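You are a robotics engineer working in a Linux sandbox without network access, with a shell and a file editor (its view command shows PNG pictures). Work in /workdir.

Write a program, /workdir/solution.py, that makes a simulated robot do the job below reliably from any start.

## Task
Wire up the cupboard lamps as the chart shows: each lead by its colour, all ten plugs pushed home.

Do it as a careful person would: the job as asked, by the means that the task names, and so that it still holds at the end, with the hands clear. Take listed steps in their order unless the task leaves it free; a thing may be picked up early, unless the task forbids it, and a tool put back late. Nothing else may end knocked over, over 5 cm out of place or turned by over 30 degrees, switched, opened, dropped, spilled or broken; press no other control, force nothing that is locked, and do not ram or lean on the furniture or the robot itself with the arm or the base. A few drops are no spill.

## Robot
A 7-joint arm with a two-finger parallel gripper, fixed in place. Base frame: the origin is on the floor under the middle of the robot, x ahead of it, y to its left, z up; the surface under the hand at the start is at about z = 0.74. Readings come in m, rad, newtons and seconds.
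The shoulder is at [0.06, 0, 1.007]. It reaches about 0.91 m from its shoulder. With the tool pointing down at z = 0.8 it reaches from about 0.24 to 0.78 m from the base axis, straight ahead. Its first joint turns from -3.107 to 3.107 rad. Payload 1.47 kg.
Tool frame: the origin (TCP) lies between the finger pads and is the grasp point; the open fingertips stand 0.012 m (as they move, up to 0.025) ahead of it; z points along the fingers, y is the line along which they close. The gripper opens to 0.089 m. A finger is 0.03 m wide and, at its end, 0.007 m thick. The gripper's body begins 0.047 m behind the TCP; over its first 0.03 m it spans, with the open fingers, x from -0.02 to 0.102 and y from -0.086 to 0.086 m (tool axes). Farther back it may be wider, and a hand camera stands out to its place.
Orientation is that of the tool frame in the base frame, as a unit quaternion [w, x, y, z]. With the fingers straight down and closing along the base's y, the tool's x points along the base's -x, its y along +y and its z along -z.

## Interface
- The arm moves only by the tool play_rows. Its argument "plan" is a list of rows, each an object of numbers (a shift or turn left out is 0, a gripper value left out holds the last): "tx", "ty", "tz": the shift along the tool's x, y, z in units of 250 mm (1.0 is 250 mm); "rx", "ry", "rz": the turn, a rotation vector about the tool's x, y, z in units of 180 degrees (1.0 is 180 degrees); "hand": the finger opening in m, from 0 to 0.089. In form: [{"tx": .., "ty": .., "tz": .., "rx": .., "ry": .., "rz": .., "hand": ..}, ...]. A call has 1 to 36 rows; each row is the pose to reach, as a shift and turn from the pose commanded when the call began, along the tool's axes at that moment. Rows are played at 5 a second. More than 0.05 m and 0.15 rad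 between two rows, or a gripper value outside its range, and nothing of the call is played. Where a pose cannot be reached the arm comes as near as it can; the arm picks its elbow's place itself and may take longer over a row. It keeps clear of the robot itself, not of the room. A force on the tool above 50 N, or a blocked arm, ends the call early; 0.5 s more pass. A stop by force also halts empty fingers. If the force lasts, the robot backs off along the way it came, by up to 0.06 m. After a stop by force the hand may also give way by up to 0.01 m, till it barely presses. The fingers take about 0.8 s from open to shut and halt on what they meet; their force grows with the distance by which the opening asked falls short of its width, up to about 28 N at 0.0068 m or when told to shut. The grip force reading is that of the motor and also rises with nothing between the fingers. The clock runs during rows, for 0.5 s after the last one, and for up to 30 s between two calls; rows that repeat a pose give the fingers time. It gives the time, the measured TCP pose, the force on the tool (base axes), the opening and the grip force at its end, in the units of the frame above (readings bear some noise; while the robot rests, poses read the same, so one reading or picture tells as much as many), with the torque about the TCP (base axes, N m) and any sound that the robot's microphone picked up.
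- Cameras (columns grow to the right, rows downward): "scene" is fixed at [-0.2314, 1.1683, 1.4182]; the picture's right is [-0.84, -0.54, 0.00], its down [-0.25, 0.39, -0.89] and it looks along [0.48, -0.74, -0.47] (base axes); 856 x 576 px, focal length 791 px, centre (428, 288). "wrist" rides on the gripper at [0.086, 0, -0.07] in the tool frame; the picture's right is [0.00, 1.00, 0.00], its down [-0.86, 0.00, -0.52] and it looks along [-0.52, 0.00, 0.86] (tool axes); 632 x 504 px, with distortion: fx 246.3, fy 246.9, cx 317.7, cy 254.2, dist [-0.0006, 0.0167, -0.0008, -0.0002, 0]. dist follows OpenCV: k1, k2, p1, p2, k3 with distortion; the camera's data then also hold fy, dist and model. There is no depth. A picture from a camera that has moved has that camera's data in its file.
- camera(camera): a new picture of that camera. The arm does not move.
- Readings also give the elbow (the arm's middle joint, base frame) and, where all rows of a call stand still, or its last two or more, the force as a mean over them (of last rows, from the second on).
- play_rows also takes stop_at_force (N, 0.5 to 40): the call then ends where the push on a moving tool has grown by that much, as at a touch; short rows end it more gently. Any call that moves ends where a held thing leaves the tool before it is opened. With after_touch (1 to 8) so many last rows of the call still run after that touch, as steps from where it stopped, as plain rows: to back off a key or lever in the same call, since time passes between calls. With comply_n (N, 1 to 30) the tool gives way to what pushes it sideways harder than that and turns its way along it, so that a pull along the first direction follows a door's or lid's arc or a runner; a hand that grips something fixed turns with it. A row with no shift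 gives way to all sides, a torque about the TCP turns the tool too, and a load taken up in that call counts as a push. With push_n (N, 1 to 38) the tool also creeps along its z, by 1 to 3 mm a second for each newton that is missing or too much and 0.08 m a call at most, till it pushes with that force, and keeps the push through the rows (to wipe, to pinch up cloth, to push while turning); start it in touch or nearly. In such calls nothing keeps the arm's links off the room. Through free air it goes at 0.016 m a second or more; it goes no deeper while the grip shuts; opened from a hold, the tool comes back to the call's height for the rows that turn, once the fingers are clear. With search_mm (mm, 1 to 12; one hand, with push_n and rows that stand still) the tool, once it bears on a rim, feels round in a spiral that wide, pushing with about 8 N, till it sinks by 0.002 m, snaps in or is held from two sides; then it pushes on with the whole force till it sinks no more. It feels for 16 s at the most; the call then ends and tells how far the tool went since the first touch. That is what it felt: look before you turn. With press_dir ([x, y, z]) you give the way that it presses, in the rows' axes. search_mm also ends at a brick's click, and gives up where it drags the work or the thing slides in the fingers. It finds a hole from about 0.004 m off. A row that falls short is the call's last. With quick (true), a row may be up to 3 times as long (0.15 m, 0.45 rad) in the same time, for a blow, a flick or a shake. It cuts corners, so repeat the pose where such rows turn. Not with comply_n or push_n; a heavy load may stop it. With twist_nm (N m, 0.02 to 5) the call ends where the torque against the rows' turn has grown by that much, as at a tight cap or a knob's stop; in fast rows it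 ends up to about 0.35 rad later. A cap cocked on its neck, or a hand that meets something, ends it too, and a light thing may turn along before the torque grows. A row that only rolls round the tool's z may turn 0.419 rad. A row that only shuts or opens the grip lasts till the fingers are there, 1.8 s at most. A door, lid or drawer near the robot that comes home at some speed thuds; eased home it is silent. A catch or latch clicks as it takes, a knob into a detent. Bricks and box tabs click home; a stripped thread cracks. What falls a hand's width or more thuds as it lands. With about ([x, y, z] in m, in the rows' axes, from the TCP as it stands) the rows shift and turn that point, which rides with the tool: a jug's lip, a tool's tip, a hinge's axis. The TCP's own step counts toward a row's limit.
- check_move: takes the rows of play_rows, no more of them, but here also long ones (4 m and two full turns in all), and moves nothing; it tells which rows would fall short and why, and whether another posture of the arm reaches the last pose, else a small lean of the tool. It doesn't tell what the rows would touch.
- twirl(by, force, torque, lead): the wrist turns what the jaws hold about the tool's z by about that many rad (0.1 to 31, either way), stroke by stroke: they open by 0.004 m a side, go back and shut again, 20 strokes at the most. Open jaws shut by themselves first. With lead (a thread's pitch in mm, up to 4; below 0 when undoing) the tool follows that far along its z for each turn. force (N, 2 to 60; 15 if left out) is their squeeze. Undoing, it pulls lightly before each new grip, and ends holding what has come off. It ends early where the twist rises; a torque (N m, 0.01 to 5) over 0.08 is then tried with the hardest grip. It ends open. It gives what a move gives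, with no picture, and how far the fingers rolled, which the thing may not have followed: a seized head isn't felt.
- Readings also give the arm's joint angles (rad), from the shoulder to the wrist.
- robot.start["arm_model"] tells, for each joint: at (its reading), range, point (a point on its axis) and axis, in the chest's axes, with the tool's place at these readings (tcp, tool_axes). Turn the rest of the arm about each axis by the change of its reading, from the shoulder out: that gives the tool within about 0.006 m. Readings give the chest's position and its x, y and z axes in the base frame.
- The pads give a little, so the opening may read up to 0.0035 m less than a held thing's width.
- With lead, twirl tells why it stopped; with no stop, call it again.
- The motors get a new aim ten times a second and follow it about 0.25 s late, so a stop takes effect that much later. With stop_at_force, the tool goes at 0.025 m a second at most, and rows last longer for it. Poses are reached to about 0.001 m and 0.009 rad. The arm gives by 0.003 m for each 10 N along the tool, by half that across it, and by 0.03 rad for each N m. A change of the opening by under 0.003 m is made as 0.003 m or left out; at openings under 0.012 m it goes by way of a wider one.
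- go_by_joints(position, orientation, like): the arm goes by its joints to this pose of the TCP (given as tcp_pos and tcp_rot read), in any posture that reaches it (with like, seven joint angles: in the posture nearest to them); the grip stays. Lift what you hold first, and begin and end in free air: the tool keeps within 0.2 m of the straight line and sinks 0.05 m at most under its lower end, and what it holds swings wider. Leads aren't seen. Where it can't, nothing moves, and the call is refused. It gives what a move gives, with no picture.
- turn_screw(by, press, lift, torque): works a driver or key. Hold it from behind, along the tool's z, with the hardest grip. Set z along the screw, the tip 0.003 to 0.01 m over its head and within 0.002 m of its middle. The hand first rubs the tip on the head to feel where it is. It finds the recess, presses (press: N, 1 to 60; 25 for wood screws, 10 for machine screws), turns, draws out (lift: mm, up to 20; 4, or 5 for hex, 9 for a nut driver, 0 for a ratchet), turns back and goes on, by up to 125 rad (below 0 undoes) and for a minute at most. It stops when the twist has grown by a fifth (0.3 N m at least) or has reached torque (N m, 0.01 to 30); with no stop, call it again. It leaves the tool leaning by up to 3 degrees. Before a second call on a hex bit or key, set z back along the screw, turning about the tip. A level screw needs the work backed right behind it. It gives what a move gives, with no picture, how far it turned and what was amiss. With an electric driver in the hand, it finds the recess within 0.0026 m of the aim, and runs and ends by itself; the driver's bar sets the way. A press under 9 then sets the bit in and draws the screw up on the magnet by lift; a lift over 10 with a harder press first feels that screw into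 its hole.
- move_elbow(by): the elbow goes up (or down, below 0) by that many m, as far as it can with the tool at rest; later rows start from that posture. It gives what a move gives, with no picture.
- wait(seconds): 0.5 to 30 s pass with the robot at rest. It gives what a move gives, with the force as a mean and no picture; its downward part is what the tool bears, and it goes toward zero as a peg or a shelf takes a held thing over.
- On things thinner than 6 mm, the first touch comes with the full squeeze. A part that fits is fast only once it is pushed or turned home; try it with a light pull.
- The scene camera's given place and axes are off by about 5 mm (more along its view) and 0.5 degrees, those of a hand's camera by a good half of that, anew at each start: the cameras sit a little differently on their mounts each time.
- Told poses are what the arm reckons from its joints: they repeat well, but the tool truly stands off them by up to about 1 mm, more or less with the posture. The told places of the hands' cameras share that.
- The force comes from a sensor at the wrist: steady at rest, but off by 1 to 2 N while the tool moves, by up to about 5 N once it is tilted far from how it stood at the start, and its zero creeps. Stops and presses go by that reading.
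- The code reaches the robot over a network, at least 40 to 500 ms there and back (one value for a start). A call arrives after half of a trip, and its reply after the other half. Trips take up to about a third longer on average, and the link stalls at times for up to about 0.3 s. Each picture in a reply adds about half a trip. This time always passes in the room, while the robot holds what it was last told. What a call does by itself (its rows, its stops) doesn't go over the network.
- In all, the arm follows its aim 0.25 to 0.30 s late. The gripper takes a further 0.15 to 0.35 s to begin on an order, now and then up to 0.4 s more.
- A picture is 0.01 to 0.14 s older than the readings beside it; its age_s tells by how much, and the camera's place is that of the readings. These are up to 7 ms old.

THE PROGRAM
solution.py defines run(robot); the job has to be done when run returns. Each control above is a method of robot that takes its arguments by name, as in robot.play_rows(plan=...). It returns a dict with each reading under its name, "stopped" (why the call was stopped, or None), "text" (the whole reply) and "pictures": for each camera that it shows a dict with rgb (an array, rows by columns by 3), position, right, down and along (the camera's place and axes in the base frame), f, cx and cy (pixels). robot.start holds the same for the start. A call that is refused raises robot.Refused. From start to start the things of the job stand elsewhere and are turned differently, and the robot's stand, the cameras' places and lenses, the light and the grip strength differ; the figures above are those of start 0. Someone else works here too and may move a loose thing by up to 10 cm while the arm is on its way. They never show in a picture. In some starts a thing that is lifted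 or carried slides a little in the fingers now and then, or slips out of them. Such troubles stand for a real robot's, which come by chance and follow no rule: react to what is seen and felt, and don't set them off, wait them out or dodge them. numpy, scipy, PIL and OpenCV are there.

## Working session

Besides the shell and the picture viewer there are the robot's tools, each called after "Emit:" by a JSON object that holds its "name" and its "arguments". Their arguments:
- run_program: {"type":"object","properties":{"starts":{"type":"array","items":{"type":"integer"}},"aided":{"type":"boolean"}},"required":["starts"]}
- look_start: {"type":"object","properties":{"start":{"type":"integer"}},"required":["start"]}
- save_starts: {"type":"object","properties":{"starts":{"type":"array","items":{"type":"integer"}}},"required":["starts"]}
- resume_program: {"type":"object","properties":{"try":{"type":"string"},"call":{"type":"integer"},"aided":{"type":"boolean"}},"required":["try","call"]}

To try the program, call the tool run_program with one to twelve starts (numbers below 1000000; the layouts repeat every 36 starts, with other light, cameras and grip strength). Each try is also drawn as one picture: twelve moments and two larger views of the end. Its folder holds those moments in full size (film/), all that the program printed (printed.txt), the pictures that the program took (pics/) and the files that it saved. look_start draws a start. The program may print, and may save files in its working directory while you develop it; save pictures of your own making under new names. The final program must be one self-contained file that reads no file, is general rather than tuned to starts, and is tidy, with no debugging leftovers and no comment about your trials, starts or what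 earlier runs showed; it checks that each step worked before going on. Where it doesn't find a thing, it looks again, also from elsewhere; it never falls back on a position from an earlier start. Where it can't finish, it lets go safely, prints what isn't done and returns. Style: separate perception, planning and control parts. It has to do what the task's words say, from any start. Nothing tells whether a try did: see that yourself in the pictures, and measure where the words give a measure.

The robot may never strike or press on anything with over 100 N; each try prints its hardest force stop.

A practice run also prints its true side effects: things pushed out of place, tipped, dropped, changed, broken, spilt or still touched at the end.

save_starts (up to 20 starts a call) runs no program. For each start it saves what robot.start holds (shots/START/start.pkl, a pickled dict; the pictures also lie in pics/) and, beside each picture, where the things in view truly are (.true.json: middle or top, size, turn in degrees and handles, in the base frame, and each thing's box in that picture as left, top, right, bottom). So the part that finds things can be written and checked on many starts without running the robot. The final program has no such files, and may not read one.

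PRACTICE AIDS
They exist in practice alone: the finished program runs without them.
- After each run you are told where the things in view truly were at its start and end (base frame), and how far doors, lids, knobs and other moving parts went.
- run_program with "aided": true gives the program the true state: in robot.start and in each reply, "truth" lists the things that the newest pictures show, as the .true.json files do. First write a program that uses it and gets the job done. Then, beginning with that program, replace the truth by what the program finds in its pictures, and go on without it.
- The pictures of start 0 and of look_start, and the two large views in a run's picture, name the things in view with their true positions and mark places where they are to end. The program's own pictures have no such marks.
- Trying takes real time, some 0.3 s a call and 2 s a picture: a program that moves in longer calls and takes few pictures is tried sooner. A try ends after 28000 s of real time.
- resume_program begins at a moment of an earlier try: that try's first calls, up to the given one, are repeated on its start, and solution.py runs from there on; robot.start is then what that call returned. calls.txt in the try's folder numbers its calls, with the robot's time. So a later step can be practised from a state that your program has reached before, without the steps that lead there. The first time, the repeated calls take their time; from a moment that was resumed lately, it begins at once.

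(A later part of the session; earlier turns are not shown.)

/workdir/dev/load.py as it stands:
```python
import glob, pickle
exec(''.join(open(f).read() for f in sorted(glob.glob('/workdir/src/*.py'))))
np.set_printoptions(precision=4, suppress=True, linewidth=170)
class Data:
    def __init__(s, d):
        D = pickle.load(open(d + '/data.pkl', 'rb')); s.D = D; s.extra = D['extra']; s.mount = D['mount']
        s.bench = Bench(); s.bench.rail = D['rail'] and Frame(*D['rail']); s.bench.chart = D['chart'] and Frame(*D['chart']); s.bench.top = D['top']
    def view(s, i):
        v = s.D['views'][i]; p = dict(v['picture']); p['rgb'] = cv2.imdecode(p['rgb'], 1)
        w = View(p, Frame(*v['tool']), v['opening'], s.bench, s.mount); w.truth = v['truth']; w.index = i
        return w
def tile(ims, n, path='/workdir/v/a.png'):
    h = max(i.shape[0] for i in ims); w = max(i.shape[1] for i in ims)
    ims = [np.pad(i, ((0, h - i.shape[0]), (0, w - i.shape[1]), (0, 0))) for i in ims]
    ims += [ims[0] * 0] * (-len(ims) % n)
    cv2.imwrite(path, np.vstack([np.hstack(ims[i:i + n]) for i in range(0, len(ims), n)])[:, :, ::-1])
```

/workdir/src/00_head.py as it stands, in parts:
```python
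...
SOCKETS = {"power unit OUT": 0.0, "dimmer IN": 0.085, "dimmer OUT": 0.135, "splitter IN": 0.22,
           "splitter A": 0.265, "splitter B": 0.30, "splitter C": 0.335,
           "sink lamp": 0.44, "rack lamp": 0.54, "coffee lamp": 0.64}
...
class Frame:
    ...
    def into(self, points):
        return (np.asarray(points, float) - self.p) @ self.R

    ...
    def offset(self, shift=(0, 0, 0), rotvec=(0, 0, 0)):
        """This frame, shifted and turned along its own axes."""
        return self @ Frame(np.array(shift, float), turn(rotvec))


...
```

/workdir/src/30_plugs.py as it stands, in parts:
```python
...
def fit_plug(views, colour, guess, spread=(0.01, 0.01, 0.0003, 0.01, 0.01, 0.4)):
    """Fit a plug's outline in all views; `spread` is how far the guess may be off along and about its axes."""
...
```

```bash
cd /workdir; grep '^\*' runs/013_start0/log.txt | sed 's/, /,/g; s/\.0,/,/g; s/\.0\]/]/g' | cut -c1-170 | awk 'NR<=32 || NR>60'
```

```text
* start 0 0 tip [-2.3,0.1,0.6] rot [0,0,-0.2] F [0,0,0] M [0.01,-0.04,0.01] aim [0.2,-0.1,-0.5] 
*   in tip [-0.7,-0.3,0.6] rot [0,0,-0.2] F [0.1,-0.1,-0.3] M [0.02,-0.02,0.01] aim [0.1,0.2,-0.5] 
*   in tip [0.3,-0.4,0] rot [0,0,-0.2] F [0.2,0.6,-0.9] M [-0.02,0.01,0.02] aim [0.6,0.3,0] 
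*   in tip [1.1,-0.1,0.2] rot [0,0,-0.2] F [-1.8,0.6,0.2] M [0,0,0.02] aim [1.3,0,-0.4] 
*   in tip [2.7,-0.3,0] rot [-0.1,0.2,0.3] F [-3.1,-0.4,1] M [-0.02,0.01,-0.02] aim [1.1,0.5,-0.2] 
*   in tip [3,-0.3,0.1] rot [-0.1,0.2,0.4] F [-4.8,-0.5,1.6] M [-0.03,-0.01,-0.01] aim [1.9,0.5,-0.1] 
*   in tip [3.2,-0.3,0.1] rot [0.1,-0,-0.1] F [-5.2,-0.4,1.4] M [-0.02,0.01,-0.01] aim [1.9,0.4,0.3] 
*   in tip [3.2,-0.3,0.1] rot [0.1,0.1,-0.1] F [-4.5,0,-0.2] M [-0.02,0.04,0] aim [1.8,0.3,0.6] 
*   in tip [3.2,-0.3,0.1] rot [0.1,0.1,-0.1] F [-4.4,-0.1,-0.2] M [-0.01,0.06,0.01] aim [2,0.3,0.5] 
*   in tip [3.3,-0.2,0.1] rot [-0.2,-0.3,0.2] F [-4.2,0.1,-0.7] M [-0.03,0.1,0] aim [2.4,0.2,0.7] 
*   out tip [3.2,-0.4,0.2] rot [-0.3,-0.1,-0.2] F [-2.5,0,-1.2] M [-0.01,0.08,0] aim [0.9,0.1,0.4] 
*   out tip [3.3,-0.3,0.2] rot [-0.2,-0.2,-0.2] F [-1.1,-0.1,-0.7] M [0,0.05,0] aim [-0.5,-0,0.2] 
*   out tip [2.7,-0.3,0.1] rot [0.3,-0,-0.2] F [2.5,1,-1.5] M [0.04,-0.03,0.03] aim [-1.5,0.1,0] 
*   out tip [-1.1,-0.2,-0.1] rot [0.2,0.1,-0.2] F [0.2,0,-0.1] M [0.01,-0.01,-0.01] aim [0.8,0.1,-0.2] 
* start 0 -2 tip [-1.1,0.4,-2.3] rot [-0.2,-0.2,0.4] F [0,0,0] M [0.01,-0.02,0.01] aim [-0.6,-0.2,0.3] 
*   in tip [0.3,0.3,-1.7] rot [0,0,0.1] F [0,0,0.2] M [0,-0.03,0.01] aim [-0.6,-0.1,-0.4] 
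*   in tip [1,0.2,-1.8] rot [0.1,-0,0.2] F [-1,0.3,1] M [-0.02,-0.03,0.01] aim [0.2,0.1,-0.2] 
*   in tip [1,0.2,-1.8] rot [-0.1,0.2,0.2] F [-4.6,-1.1,2.6] M [-0.04,0.01,-0.03] aim [1.6,0.2,-0.1] 
*   in tip [2.7,-0.2,-0.5] rot [0,0.1,0.1] F [-2.7,-1.5,2.6] M [-0.05,-0.02,-0.04] aim [0.2,0.3,-0.7] 
*   in tip [2.7,-0.3,-0.5] rot [0,0.1,0.2] F [-4.2,-1.1,2.7] M [-0.05,0.01,-0.03] aim [1.6,0.1,-0.1] 
*   in tip [2.9,-0.2,-0.5] rot [0,0.1,-0.2] F [-3.2,-0.5,0.1] M [0,0.08,-0.02] aim [1.8,-0.4,0.6] 
*   in tip [2.9,-0.2,-0.5] rot [0.1,0.1,-0.2] F [-4.4,0.2,0.6] M [0.02,0.1,0.01] aim [2.9,-0.5,0.5] 
*   in tip [3.5,-0,-0.6] rot [-0.2,-0.2,0.1] F [-5.3,-0.3,0.5] M [-0.05,0.1,-0.01] aim [2.7,-0.7,1] 
*   in tip [3.5,-0.1,-0.6] rot [-0.3,0.1,0.2] F [-4.3,0.6,0.2] M [-0.02,0.08,0.01] aim [2.5,-0.7,1] 
*   out tip [3.5,-0,-0.6] rot [-0,-0.1,-0.2] F [-2.4,1.1,-1] M [-0.01,0.07,0.04] aim [1,-0.7,1.1] 
*   out tip [3.6,-0.1,-0.5] rot [-0,-0.2,-0.3] F [0.1,1.1,-2.5] M [0,0.07,0.04] aim [-0.5,-0.5,0.9] 
*   out tip [3.5,-0.1,-0.6] rot [-0,-0.3,0.2] F [2.5,-0.5,-0.8] M [-0.04,-0.05,-0.02] aim [-1.8,-0.1,0.4] 
*   out tip [3.3,-0.1,-0.5] rot [0.5,-0.2,-0.1] F [4.8,0.1,-1.6] M [-0.02,-0.07,0.01] aim [-3.1,-0.1,0.2] 
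*   out tip [-1,0.2,-0.8] rot [0.2,0.3,-0.1] F [0.1,0.2,0.2] M [-0.02,-0.02,0] aim [-0.4,-0.4,-0.1] 
* start 2.5 0 tip [-2.2,1.8,0.4] rot [-0.2,0,-0.1] F [0,0,0] M [-0.03,0,0] aim [0.1,0.4,-0.3] 
*   in tip [-0.6,1.4,0.3] rot [-0.2,0,-0.1] F [-0.3,0,0.2] M [-0.04,-0.04,0.01] aim [0,0.7,-0.2] 
*   in tip [1.1,1.3,0.2] rot [-0.2,0,-0.1] F [-0.2,-0.1,0.6] M [-0.02,-0.02,0] aim [-0.2,0.8,-0.1] 
* start -4 0 tip [-1.6,-4.2,0.4] rot [-0,-0.3,-0.1] F [0,0,0] M [-0.01,-0.01,0] aim [-0.2,0.1,-0.2] 
*   in tip [-0,-4.8,0.1] rot [-0.3,0.1,-0.1] F [-0.2,-0.3,0] M [0.04,-0.02,0.02] aim [-0.4,0.6,0] 
*   in tip [0.6,-4.5,0.1] rot [-0,-0.3,0.1] F [-1.3,0.2,-0.3] M [0.01,0.03,0.02] aim [0.6,0.3,0.2] 
*   in tip [0.4,-4.4,-0.2] rot [-0.1,0,0.2] F [-4.8,-0.8,1.2] M [0.01,0.04,-0.01] aim [2.3,0.3,0.3] 
*   in tip [0.4,-4.3,-0.2] rot [-0.1,0.1,0.2] F [-4.4,-0.5,-0.2] M [0.01,0.07,0] aim [2.4,0,0.6] 
*   in tip [0.4,-4.3,-0.2] rot [-0.1,0.1,0.2] F [-4.3,-0.5,0] M [0.01,0.09,-0.01] aim [2.7,-0.1,0.5] 
*   in tip [0.4,-4.3,-0.2] rot [-0.1,0.1,0.3] F [-4.9,0.5,-0.3] M [0.03,0.09,0.03] aim [3.1,-0.1,0.5] 
*   in tip [0.4,-4.4,-0.2] rot [0.1,0.1,-0.2] F [-6.6,-0.3,0.3] M [0,0.1,0.01] aim [3.2,0,0.4] 
*   in tip [0.4,-4.5,-0.3] rot [0.1,-0,-0.3] F [-4.4,-0.4,-0.4] M [-0.01,0.08,0] aim [2.2,-0.1,0.5] 
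*   in tip [0.4,-4.3,-0.2] rot [0.1,0.1,-0.1] F [-5,0.5,-0.5] M [0.01,0.09,0.03] aim [2.6,-0.2,0.3] 
*   out tip [0.3,-4.4,-0.2] rot [0.2,-0.1,-0.2] F [-3.6,0.3,0.4] M [-0.02,0.04,0.02] aim [1.1,-0.1,0.3] 
*   out tip [0.5,-4.5,0.6] rot [-0.1,-0.2,0.2] F [-1.4,-0.3,0.2] M [-0.02,0.01,-0.01] aim [-0.4,0.1,-0.3] 
*   out tip [-1,-4.3,0.3] rot [-0.1,-0.3,0.2] F [-0.1,0.1,0] M [-0.02,-0.01,0] aim [-0.4,-0.1,0.1] 
*   push tip [-1.2,-0.1,0.1] rot [-0.1,-0.3,0.2] F [0,-0.2,0] M [0.03,-0.01,0.01] aim [0.6,0.1,-0.1] 
*   push tip [0.3,-0.2,0.4] rot [0,0.1,-0.2] F [-0.1,-0.1,-0.2] M [0,-0.01,0] aim [0.6,0.1,-0.5] 
*   push tip [1.2,-0.2,-0.1] rot [0,0.2,-0.2] F [-2.1,0.3,0.3] M [0.03,-0.01,0.03] aim [1.1,-0,-0.2] 
*   push tip [2,-0.1,-0.1] rot [0,0.2,-0.1] F [-3.4,0.6,0.6] M [0,0.01,0.03] aim [1.7,-0.1,-0.2] 
*   push tip [3.2,-0.3,0.1] rot [0.2,-0,-0.1] F [-5.4,-0.6,1.6] M [-0.05,0.02,-0.01] aim [2.1,0.3,-0.2] 
*   push tip [3.8,-0,0.1] rot [-0.5,0,0.2] F [-6.5,-0.5,2.6] M [-0.02,0.09,-0.01] aim [3,-0.2,0.2] 
*   push tip [3.9,-0,0.1] rot [0.2,0.2,0.3] F [-6.6,0,1] M [-0.04,0.1,0] aim [4.3,-0.1,0.7] 
*   push tip [4.7,-0.2,0.3] rot [-0.2,0.1,0.1] F [-9.8,-1.1,2.1] M [0,0.09,-0.02] aim [5.1,-0,0.8] 
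*   push tip [4.7,-0.2,0.3] rot [-0.2,0.2,0.2] F [-10.3,0.1,0.5] M [0.04,0.13,0.01] aim [6.4,-0.2,1.2] 
*   push tip [5.2,-0.3,0.3] rot [0.1,0.2,0.1] F [-11.5,0.5,0.9] M [0.01,0.18,0.02] aim [7.4,-0.1,1.2] 
*   push tip [5.7,-0.3,0.3] rot [0,0.3,-0.1] F [-13.5,-0.7,2.3] M [-0.04,0.17,-0.01] aim [8.3,-0,1.4] 
*   push tip [7.9,-0.1,0.1] rot [0.1,0.3,0.1] F [-13,0,1.5] M [-0.03,0.18,0.01] aim [7.6,-0.3,2] 
*   push tip [8.8,-0,0.2] rot [-0.1,0,-0.1] F [-12.9,-0.4,1.3] M [-0.02,0.19,0] aim [8.2,-0.5,2.3] ['heard: snap']
*   more tip [10,-0.2,0.1] rot [-0.2,0.1,-0.1] F [-14,0,0.2] M [-0.01,0.22,0.01] aim [8.5,-0.5,2.7] 
*   more tip [10,-0.2,0.1] rot [0.3,-0,-0.1] F [-15.3,0.1,0.6] M [-0.05,0.31,0.02] aim [10,-0.4,2.7] 
*   more tip [10,-0.1,0.1] rot [-0.2,0,0.1] F [-19.6,-1.5,2.5] M [-0.02,0.25,-0.08] aim [11.5,-0.5,2.9] 
*   more tip [10,-0,0.1] rot [-0.2,0,0.2] F [-19.7,0.1,0.5] M [-0.03,0.23,-0.11] aim [13,-0.9,3.5] 
*   pull tip [10,-0,0.1] rot [0.1,-0,0.2] F [-17.1,0.5,-0.6] M [-0.03,0.27,-0.04] aim [11,-0.7,3.6] 
*   pull tip [10,-0.1,0.1] rot [0.2,-0,0.2] F [-13.1,1.9,-2.2] M [-0.01,0.34,0.01] aim [9,-0.4,3.5] 
*   pull tip [10,-0.2,0] rot [0.2,-0,0.1] F [-10.7,0.2,-1.1] M [0.02,0.33,0.08] aim [7,0.1,3] 
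*   pull tip [10,-0.1,0.2] rot [0.1,-0.3,0.1] F [-6.8,1.5,-3] M [0.02,0.3,0.14] aim [5.1,0.2,2.8] 
*   pull tip [10,-0.2,0.2] rot [0.1,-0.5,-0.1] F [-5.6,0.8,-1.8] M [-0.03,0.24,0.12] aim [3.3,0.6,2.2] 
*   pull tip [9.9,-0.2,0.1] rot [-0,-0.1,-0.4] F [-2.9,0,-2.4] M [-0.02,0.15,0.05] aim [1.2,0.6,1.8] 
*   pull tip [9.9,-0.3,0.2] rot [0.1,-0.3,-0.5] F [-0.2,0.9,-3.2] M [-0.02,0.14,0.1] aim [-0.6,0.5,1.3] 
*   pull tip [10,-0.2,0.2] rot [0.2,-0.5,-0.2] F [4.6,0.8,-4.8] M [-0.05,0.04,0.03] aim [-2.6,0.7,0.7] 
*   pull tip [9.9,-0.2,0.2] rot [0.2,-0.5,-0.2] F [5.8,0.1,-3.4] M [-0.06,-0.03,0] aim [-4.4,0.9,-0.2] 
*   pull tip [9.9,-0.3,0.2] rot [-0,-0.6,-0.4] F [9.2,0.9,-3.4] M [-0.01,-0.09,0.03] aim [-6.3,0.8,-0.9] 
*   pull tip [9.8,-0.2,0.1] rot [-0.2,-0.3,-0.2] F [11.7,1.2,-4] M [-0.03,-0.14,0.04] aim [-8.2,0.9,-1.6] 
*   pull tip [8.6,-0.3,0.1] rot [-0,-0.1,-0.2] F [12.6,1.1,-2.7] M [-0.01,-0.17,0.03] aim [-9,1.3,-2.5] 
*   pull tip [6.8,-0.2,0.3] rot [0.2,-0.1,0.2] F [12.5,-0.4,-1.1] M [-0.06,-0.21,-0.03] aim [-9.2,1.6,-3.4] 
*   pull tip [-5.4,2.2,-4.2] rot [-0.3,0.8,0.6] F [0,0.1,-0.1] M [-0.02,0,0.01] aim [0.8,-0.7,0.4] ['heard: pop']
* comply tip [-2.1,-0.7,-0.6] rot [0,0.2,-0.1] F [0.2,0.2,-0.1] M [-0.05,0.03,0] aim [-0,0.5,0.3] 
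* comply tip [3,-0.2,-0] rot [0,0.3,-0.1] F [-3,0.5,0.8] M [0,0.07,0] aim [2.9,0.2,-0.1] 
* comply tip [5.4,-0.2,-0] rot [-0.1,0.7,0.2] F [-6.9,1.2,0.3] M [-0.03,0.11,0.02] aim [8.4,0.3,-0.3] 
* comply tip [6.1,0,-0.1] rot [-0.2,1.1,0.3] F [-12.1,0.1,0.9] M [-0.05,0.23,0] aim [13.5,0.1,-0.5] 
```

```bash
cd /workdir; grep '^\*' runs/013_start0/log.txt | sed 's/, /,/g; s/\.0,/,/g; s/\.0\]/]/g' | cut -c1-100 | awk 'NR>32 && NR<=60' | grep -v out; grep -c . runs/013_start0/log.txt; grep -o ' t [0-9.]*' runs/013_start0/log.txt | sed -n '3,8p'
```

```text
*   in tip [2.2,-0,-0.5] rot [-0.1,0.1,-0.1] F [-1.1,-3.7,1.1] M [-0.07,0.03,-0.1] aim [0.2,2.1,0.8]
*   in tip [2.2,-0,-0.5] rot [-0.1,0.2,0.2] F [-3,-2.7,0.8] M [-0.03,0.11,-0.06] aim [1.6,1.2,0.9] 
*   in tip [2.9,-0,-0.4] rot [0,0.1,0.1] F [-4.2,-2.1,0.9] M [-0.06,0.12,-0.05] aim [2.2,0.6,1] 
*   in tip [2.9,-0,-0.5] rot [0.2,-0,0.3] F [-4.2,-0.2,0.3] M [0.03,0.11,0.02] aim [2.6,0.3,1.3] 
*   in tip [3.2,-0.1,-0.4] rot [0.2,-0,0.2] F [-5.7,-1.4,1] M [-0.02,0.11,-0.02] aim [2.8,0.4,1.3] 
*   in tip [3.2,-0.1,-0.4] rot [0.2,0.1,0.2] F [-3,-0.5,-1.5] M [-0.02,0.14,0.01] aim [2.4,0.1,1.6] 
*   in tip [3.6,0,-0.5] rot [-0.2,0.1,-0.1] F [-5.9,-1.3,1.2] M [-0.03,0.09,-0.02] aim [3.2,-0.3,1.2
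* start 0 3 tip [-2.5,-0.2,2.6] rot [-0.1,0,-0.1] F [0,0,0] M [0,-0.02,0.01] aim [0.4,0.1,0.3] 
*   in tip [-0.4,0.1,2.3] rot [0,0,0.4] F [0,0.2,-0.1] M [-0.03,-0.02,0.01] aim [-0.2,0.1,0.6] 
*   in tip [0.5,0.5,2.5] rot [-0.1,0,-0.1] F [-0.2,0.2,0.3] M [-0.03,-0.05,0.01] aim [0.4,-0.5,0.3] 
*   in tip [0.9,0.5,2] rot [-0.1,0.2,-0.1] F [-2.8,0.5,-0.8] M [-0.1,0.05,0.01] aim [1.4,-0.4,0.8] 
*   in tip [1.5,0.4,1] rot [-0.2,0.3,-0.1] F [-3.4,0.3,-0.8] M [-0.07,0.08,0.02] aim [2,-0.4,1.6] 
*   in tip [2.4,-0.2,0.1] rot [0,0.3,-0.1] F [-3.5,-0.5,-1.8] M [-0.04,0.12,-0.03] aim [2,0.3,2.1] 
*   in tip [3,-0.1,-0] rot [-0.1,0.3,-0.1] F [-5,-1.6,-0.1] M [-0.06,0.06,-0.05] aim [2.3,0.1,1.7] 
*   in tip [3.2,-0.1,0] rot [0.3,-0.3,0.4] F [-4.8,-1.3,-0.6] M [-0.02,0.03,-0.03] aim [2.2,0.1,1.8]
*   in tip [3.1,-0.1,-0] rot [-0.2,-0.1,0.1] F [-3.9,0.5,-2.5] M [-0.03,0.09,0.02] aim [2.4,-0.5,1.7
*   in tip [3.2,-0.2,0.1] rot [-0.2,-0.2,-0.1] F [-4.9,-0.7,-0.3] M [-0.05,0.05,-0.02] aim [3.1,-0.4
221
 t 95.7
 t 96.6
 t 97.4
 t 98.2
 t 99.1
 t 99.9
```

```bash
cd /workdir; cat > dev/s0.py <<'EOF'
exec(open('/workdir/dev/load.py').read())
import sys, time
W = {'black': ['power unit OUT', 'dimmer IN'], 'grey': ['dimmer OUT', 'splitter IN'], 'red': ['splitter C', 'sink lamp'], 'yellow': ['splitter B', 'rack lamp'], 'blue': ['splitter A', 'coffee lamp']}
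COL = {s: c for c in W for s in W[c]}
def fit_in_socket(views, bench, socket, colour):
    seat = bench.seat(socket)
    views = sorted(views, key=lambda view: np.linalg.norm(view.camera.p - seat.p))[:2]
    return fit_plug(views, colour, seat.offset((-0.002, 0, 0)), (0.005, 0.0005, 0.0005, 0.1, 0.01, 0.01))
for run in sys.argv[1:]:
    d = Data('/workdir/runs/' + run); b = d.bench; V = d.D['views']
    sets = [i for i in range(10, len(V) - 3) if all(abs(b.rail.into(V[i + k]['picture']['position'])[2] - 0.29) < 0.03 and b.rail.into(V[i + k]['picture']['position'])[1] < 0 for k in range(4))]
    last = -9; n = 0
    for i in sets:
        if i < last + 4: continue
        last = i; n += 1
        if n > 16 or n % 2: continue
        vs = [d.view(i + k) for k in range(4)]
        tr = {tuple(t['centre']): t for v in vs for t in v.truth if t['name'].endswith('plug')}
        gaps = {}
        for s in SOCKETS:
            for c in tr:
                l = b.seat(s).into(c)
                if abs(l[1]) < 0.005 and abs(l[2]) < 0.01 and l[0] > -0.015: gaps[s] = -l[0]
        b.plugged = {s: COL[s] for s in gaps}
        out = ''
        for s in SOCKETS:
            p = fit_in_socket(vs, b, s, COL[s]); g = -b.seat(s).into(p.frame.p)[0]
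            out += ' %s[%s %.1f m%.2f]' % (COL[s][:2], '%.1f' % (1000 * gaps[s]) if s in gaps else '-', 1000 * g, p.match)
        print(i, out)
EOF
time python3 dev/s0.py 011_start0 011_start21 011_start5
```

```text
18  bl[- -18.6 m0.00] bl[- 2.0 m0.00] gr[1.4 1.1 m0.92] gr[- -14.8 m0.00] bl[- 2.5 m0.00] ye[- 2.2 m0.00] re[- 2.3 m0.00] re[- 2.1 m0.00] ye[- 2.2 m-0.04] bl[- 2.2 m0.00]
34  bl[4.2 5.0 m0.78] bl[- 2.0 m0.00] gr[1.4 0.9 m0.93] gr[0.5 1.9 m0.82] bl[- 2.2 m0.00] ye[- 2.2 m0.00] re[- 2.1 m0.00] re[- 2.4 m0.00] ye[- 2.2 m-0.03] bl[- 2.1 m0.00]
48  bl[4.2 5.2 m0.79] bl[- 2.0 m0.00] gr[1.4 1.3 m0.93] gr[0.5 1.7 m0.82] bl[- 2.2 m0.00] ye[- 2.4 m0.00] re[-0.4 -0.1 m0.96] re[- 2.2 m0.00] ye[- 2.3 m-0.02] bl[- 2.1 m0.00]
64  bl[4.2 5.1 m0.80] bl[- 2.0 m0.00] gr[1.4 1.2 m0.92] gr[0.5 1.6 m0.81] bl[- 2.3 m0.00] ye[- 2.2 m0.00] re[-0.4 -0.4 m0.95] re[4.7 4.7 m0.95] ye[- 2.2 m-0.03] bl[- 2.1 m0.00]
80  bl[- -15.6 m0.00] bl[0.3 -1.1 m0.75] gr[1.4 1.3 m0.93] gr[0.5 2.0 m0.83] bl[- 2.3 m0.00] ye[- 2.3 m0.00] re[-0.4 -0.2 m0.96] re[4.7 4.9 m0.96] ye[- 2.3 m-0.04] bl[- 2.2 m0.00]
96  bl[2.2 2.5 m0.80] bl[0.3 -0.8 m0.76] gr[1.4 0.9 m0.93] gr[0.5 2.2 m0.82] bl[- 2.4 m0.00] ye[- 2.2 m0.00] re[-0.4 -0.0 m0.96] re[4.7 4.9 m0.96] ye[- 2.3 m-0.02] bl[- 2.0 m0.00]
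108  bl[2.2 2.5 m0.81] bl[0.3 -1.1 m0.76] gr[1.4 1.1 m0.92] gr[0.5 1.6 m0.82] bl[- 2.2 m0.00] ye[- 2.4 m0.00] re[-0.4 -0.3 m0.95] re[4.7 4.6 m0.95] ye[- 2.2 m-0.03] bl[- 2.1 m0.00]
120  bl[2.2 2.6 m0.79] bl[0.3 -0.9 m0.76] gr[1.4 1.4 m0.92] gr[0.5 1.8 m0.82] bl[- 2.2 m0.00] ye[- 2.2 m0.00] re[-0.4 -0.3 m0.96] re[4.7 4.7 m0.95] ye[- 2.2 m-0.03] bl[- 2.1 m0.00]
18  bl[- -17.9 m0.00] bl[- 2.0 m0.00] gr[-0.5 -0.1 m0.91] gr[- 2.0 m0.00] bl[- 2.2 m0.00] ye[- 2.3 m-0.03] re[- 2.1 m0.00] re[- 2.4 m0.00] ye[- 2.2 m0.00] bl[- -5.5 m0.00]
34  bl[- -18.6 m0.00] bl[0.5 -1.2 m0.78] gr[-0.5 -0.2 m0.92] gr[-0.5 0.8 m0.78] bl[- 2.4 m0.00] ye[- 2.2 m-0.02] re[- 2.4 m0.00] re[- 2.1 m0.00] ye[- 2.2 m0.00] bl[- -2.8 m0.00]
50  bl[0.5 0.6 m0.83] bl[0.5 -1.8 m0.70] gr[-0.5 -0.2 m0.91] gr[-0.5 0.6 m0.78] bl[- 2.4 m0.00] ye[- 2.1 m-0.02] re[- 2.4 m0.00] re[0.5 0.3 m0.96] ye[- 2.3 m0.00] bl[- -5.7 m0.00]
66  bl[0.5 0.7 m0.84] bl[0.5 -1.6 m0.73] gr[-0.5 -0.1 m0.90] gr[-0.5 0.6 m0.78] bl[- 2.2 m0.00] ye[5.5 5.5 m0.96] re[-0.5 -0.6 m0.96] re[0.5 0.3 m0.96] ye[- 2.1 m0.00] bl[- -10.4 m0.00]
82  bl[0.5 0.5 m0.83] bl[0.5 -1.5 m0.74] gr[-0.5 0.1 m0.91] gr[-0.5 0.7 m0.77] bl[- 2.2 m0.00] ye[- 2.2 m0.00] re[-0.5 -0.4 m0.96] re[0.5 0.3 m0.95] ye[0.5 0.2 m0.94] bl[- -9.2 m0.00]
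105  bl[0.5 0.9 m0.81] bl[0.5 -1.5 m0.73] gr[-0.5 -0.3 m0.92] gr[-0.5 0.4 m0.80] bl[-0.5 0.5 m0.88] ye[6.5 6.8 m0.95] re[-0.5 -0.4 m0.96] re[0.5 0.5 m0.95] ye[0.5 0.7 m0.94] bl[- -9.2 m0.00]
124  bl[0.5 0.7 m0.85] bl[0.5 -1.5 m0.74] gr[-0.5 -0.3 m0.92] gr[-0.5 0.3 m0.81] bl[-0.5 0.4 m0.87] ye[6.5 6.9 m0.95] re[-0.5 -0.5 m0.96] re[0.5 0.2 m0.96] ye[0.5 0.3 m0.94] bl[-0.4 -1.2 m0.96]
146  bl[0.5 1.1 m0.82] bl[0.5 -1.5 m0.72] gr[-0.5 -0.1 m0.91] gr[-0.5 0.4 m0.79] bl[-0.5 0.5 m0.86] ye[6.5 6.8 m0.95] re[-0.5 -0.5 m0.96] re[0.5 0.1 m0.95] ye[0.5 0.1 m0.94] bl[-0.4 -1.4 m0.96]
18  bl[- 2.0 m0.00] bl[- -17.8 m0.00] gr[- 2.0 m0.00] gr[0.7 1.1 m0.81] bl[- 2.4 m0.00] ye[- 2.2 m0.00] re[- 2.2 m0.00] re[- 2.4 m0.00] ye[- 2.4 m0.00] bl[- 1.9 m0.00]
34  bl[- 2.0 m0.00] bl[- -4.6 m-0.04] gr[0.6 0.3 m0.87] gr[0.7 1.2 m0.80] bl[- 2.3 m0.00] ye[- 2.5 m0.00] re[-0.3 -1.0 m0.95] re[- 2.3 m0.00] ye[- 2.4 m0.00] bl[- -7.8 m0.00]
50  bl[- 2.0 m0.00] bl[-0.4 -1.4 m0.77] gr[0.6 0.3 m0.90] gr[0.7 0.8 m0.82] bl[- 2.2 m0.00] ye[- 2.2 m0.00] re[-0.3 -0.9 m0.95] re[-0.2 0.1 m0.96] ye[- 2.2 m0.00] bl[- 2.0 m0.00]
66  bl[0.6 -0.2 m0.94] bl[-0.4 -1.7 m0.76] gr[0.6 -0.4 m0.88] gr[0.7 1.0 m0.80] bl[- 2.3 m0.00] ye[1.7 0.7 m0.95] re[-0.3 -1.0 m0.95] re[-0.2 0.3 m0.95] ye[- 2.3 m0.00] bl[- 1.8 m0.00]
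88  bl[0.6 0.1 m0.93] bl[-0.4 -2.3 m0.77] gr[0.6 0.2 m0.91] gr[0.7 0.5 m0.82] bl[- 2.3 m0.00] ye[1.7 0.4 m0.95] re[-0.3 -1.2 m0.96] re[-0.2 -1.4 m0.95] ye[2.8 2.7 m0.83] bl[- 1.0 m0.00]
105  bl[0.6 0.0 m0.94] bl[-0.4 -2.0 m0.75] gr[0.6 0.4 m0.90] gr[0.7 1.3 m0.80] bl[- 2.4 m0.00] ye[1.7 0.9 m0.95] re[-0.3 -0.8 m0.96] re[-0.2 0.3 m0.95] ye[2.8 3.1 m0.91] bl[- 2.2 m0.00]
125  bl[0.6 0.1 m0.94] bl[-0.4 -2.1 m0.74] gr[0.6 -0.3 m0.89] gr[0.7 0.8 m0.81] bl[- 2.3 m0.00] ye[1.7 1.0 m0.95] re[-0.3 -1.1 m0.96] re[-0.2 -0.0 m0.96] ye[2.8 2.7 m0.92] bl[- 1.7 m0.00]
145  bl[0.6 -0.1 m0.94] bl[-0.4 -2.2 m0.75] gr[0.6 -0.3 m0.90] gr[0.7 0.8 m0.82] bl[- 2.4 m0.00] ye[1.7 0.8 m0.94] re[-0.3 -0.9 m0.95] re[-0.2 0.4 m0.95] ye[2.8 3.2 m0.91] bl[- -10.3 m0.00]
real	0m38.901s
user	1m8.601s
sys	0m0.869s
```

```bash
cd /workdir; grep -h -o "stopped[^']*" runs/011_start*/log.txt | sed 's/[0-9.]\+/N/g' | sort | uniq -c | sort -rn | head -12 | cut -c1-220; grep -h -o "heard[^']*" runs/011_start*/log.txt | sort | uniq -c; grep -h -o "'[a-z][^']*'" runs/011_start*/log.txt | grep -v "^'stop\|heard" | sed 's/[0-9.]\+/N/g' | sort | uniq -c | sort -rn | head | cut -c1-200; python3 - <<'EOF'
import json,glob,numpy as np
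for s in range(0,36,3):
    t=json.load(open(glob.glob(f'/workdir/shots/{s}/pics/*scene.true.json')[0]))
    t=t if isinstance(t,list) else t.get('things',t)
    print(s,[ (x['name'][:2],x['centre'][:2]) for x in t if 'blue plug' in x['name'] or 'chart' in x['name']])
EOF
```

```text
     87 stopped in row N: the force on the tool changed by as much as was asked; the commanded pose now lies on the row
      5 stopped in row N: the force on the tool passed its limit at N N (the readings are from after the stop); the commanded pose is now the measured one
      2 stopped: the force on the tool passed its limit at N N (the readings are from after the stop); the commanded pose is now the measured one
     22 heard: snap
      1 heard: thud
      3 'yellow'
      3 'splitter IN'
      3 'splitter C'
      3 'splitter B'
      3 'splitter A'
      3 'sink lamp'
      3 'red'
      3 'rack lamp'
      3 'power unit OUT'
      3 'grey'
0 [('bl', [0.677, 0.452]), ('bl', [0.567, -0.08]), ('wi', [0.735, 0.169])]
3 [('bl', [0.674, 0.497]), ('bl', [0.664, -0.047])]
6 [('bl', [0.566, 0.525]), ('bl', [0.619, -0.016])]
9 [('bl', [0.757, 0.353]), ('bl', [0.808, -0.188])]
12 [('bl', [0.65, 0.392]), ('bl', [0.659, -0.152]), ('wi', [0.838, 0.114])]
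15 [('bl', [0.676, 0.439]), ('bl', [0.626, -0.102])]
18 [('bl', [0.714, 0.507]), ('bl', [0.759, -0.035])]
21 [('bl', [0.701, 0.516]), ('bl', [0.682, -0.027]), ('wi', [0.828, 0.078])]
24 [('bl', [0.684, 0.462]), ('bl', [0.596, -0.067]), ('wi', [0.763, 0.212])]
27 [('bl', [0.658, 0.605]), ('bl', [0.62, 0.063]), ('wi', [0.775, 0.328])]
30 [('bl', [0.717, 0.472]), ('bl', [0.709, -0.072])]
33 [('bl', [0.747, 0.382]), ('bl', [0.786, -0.16])]
```

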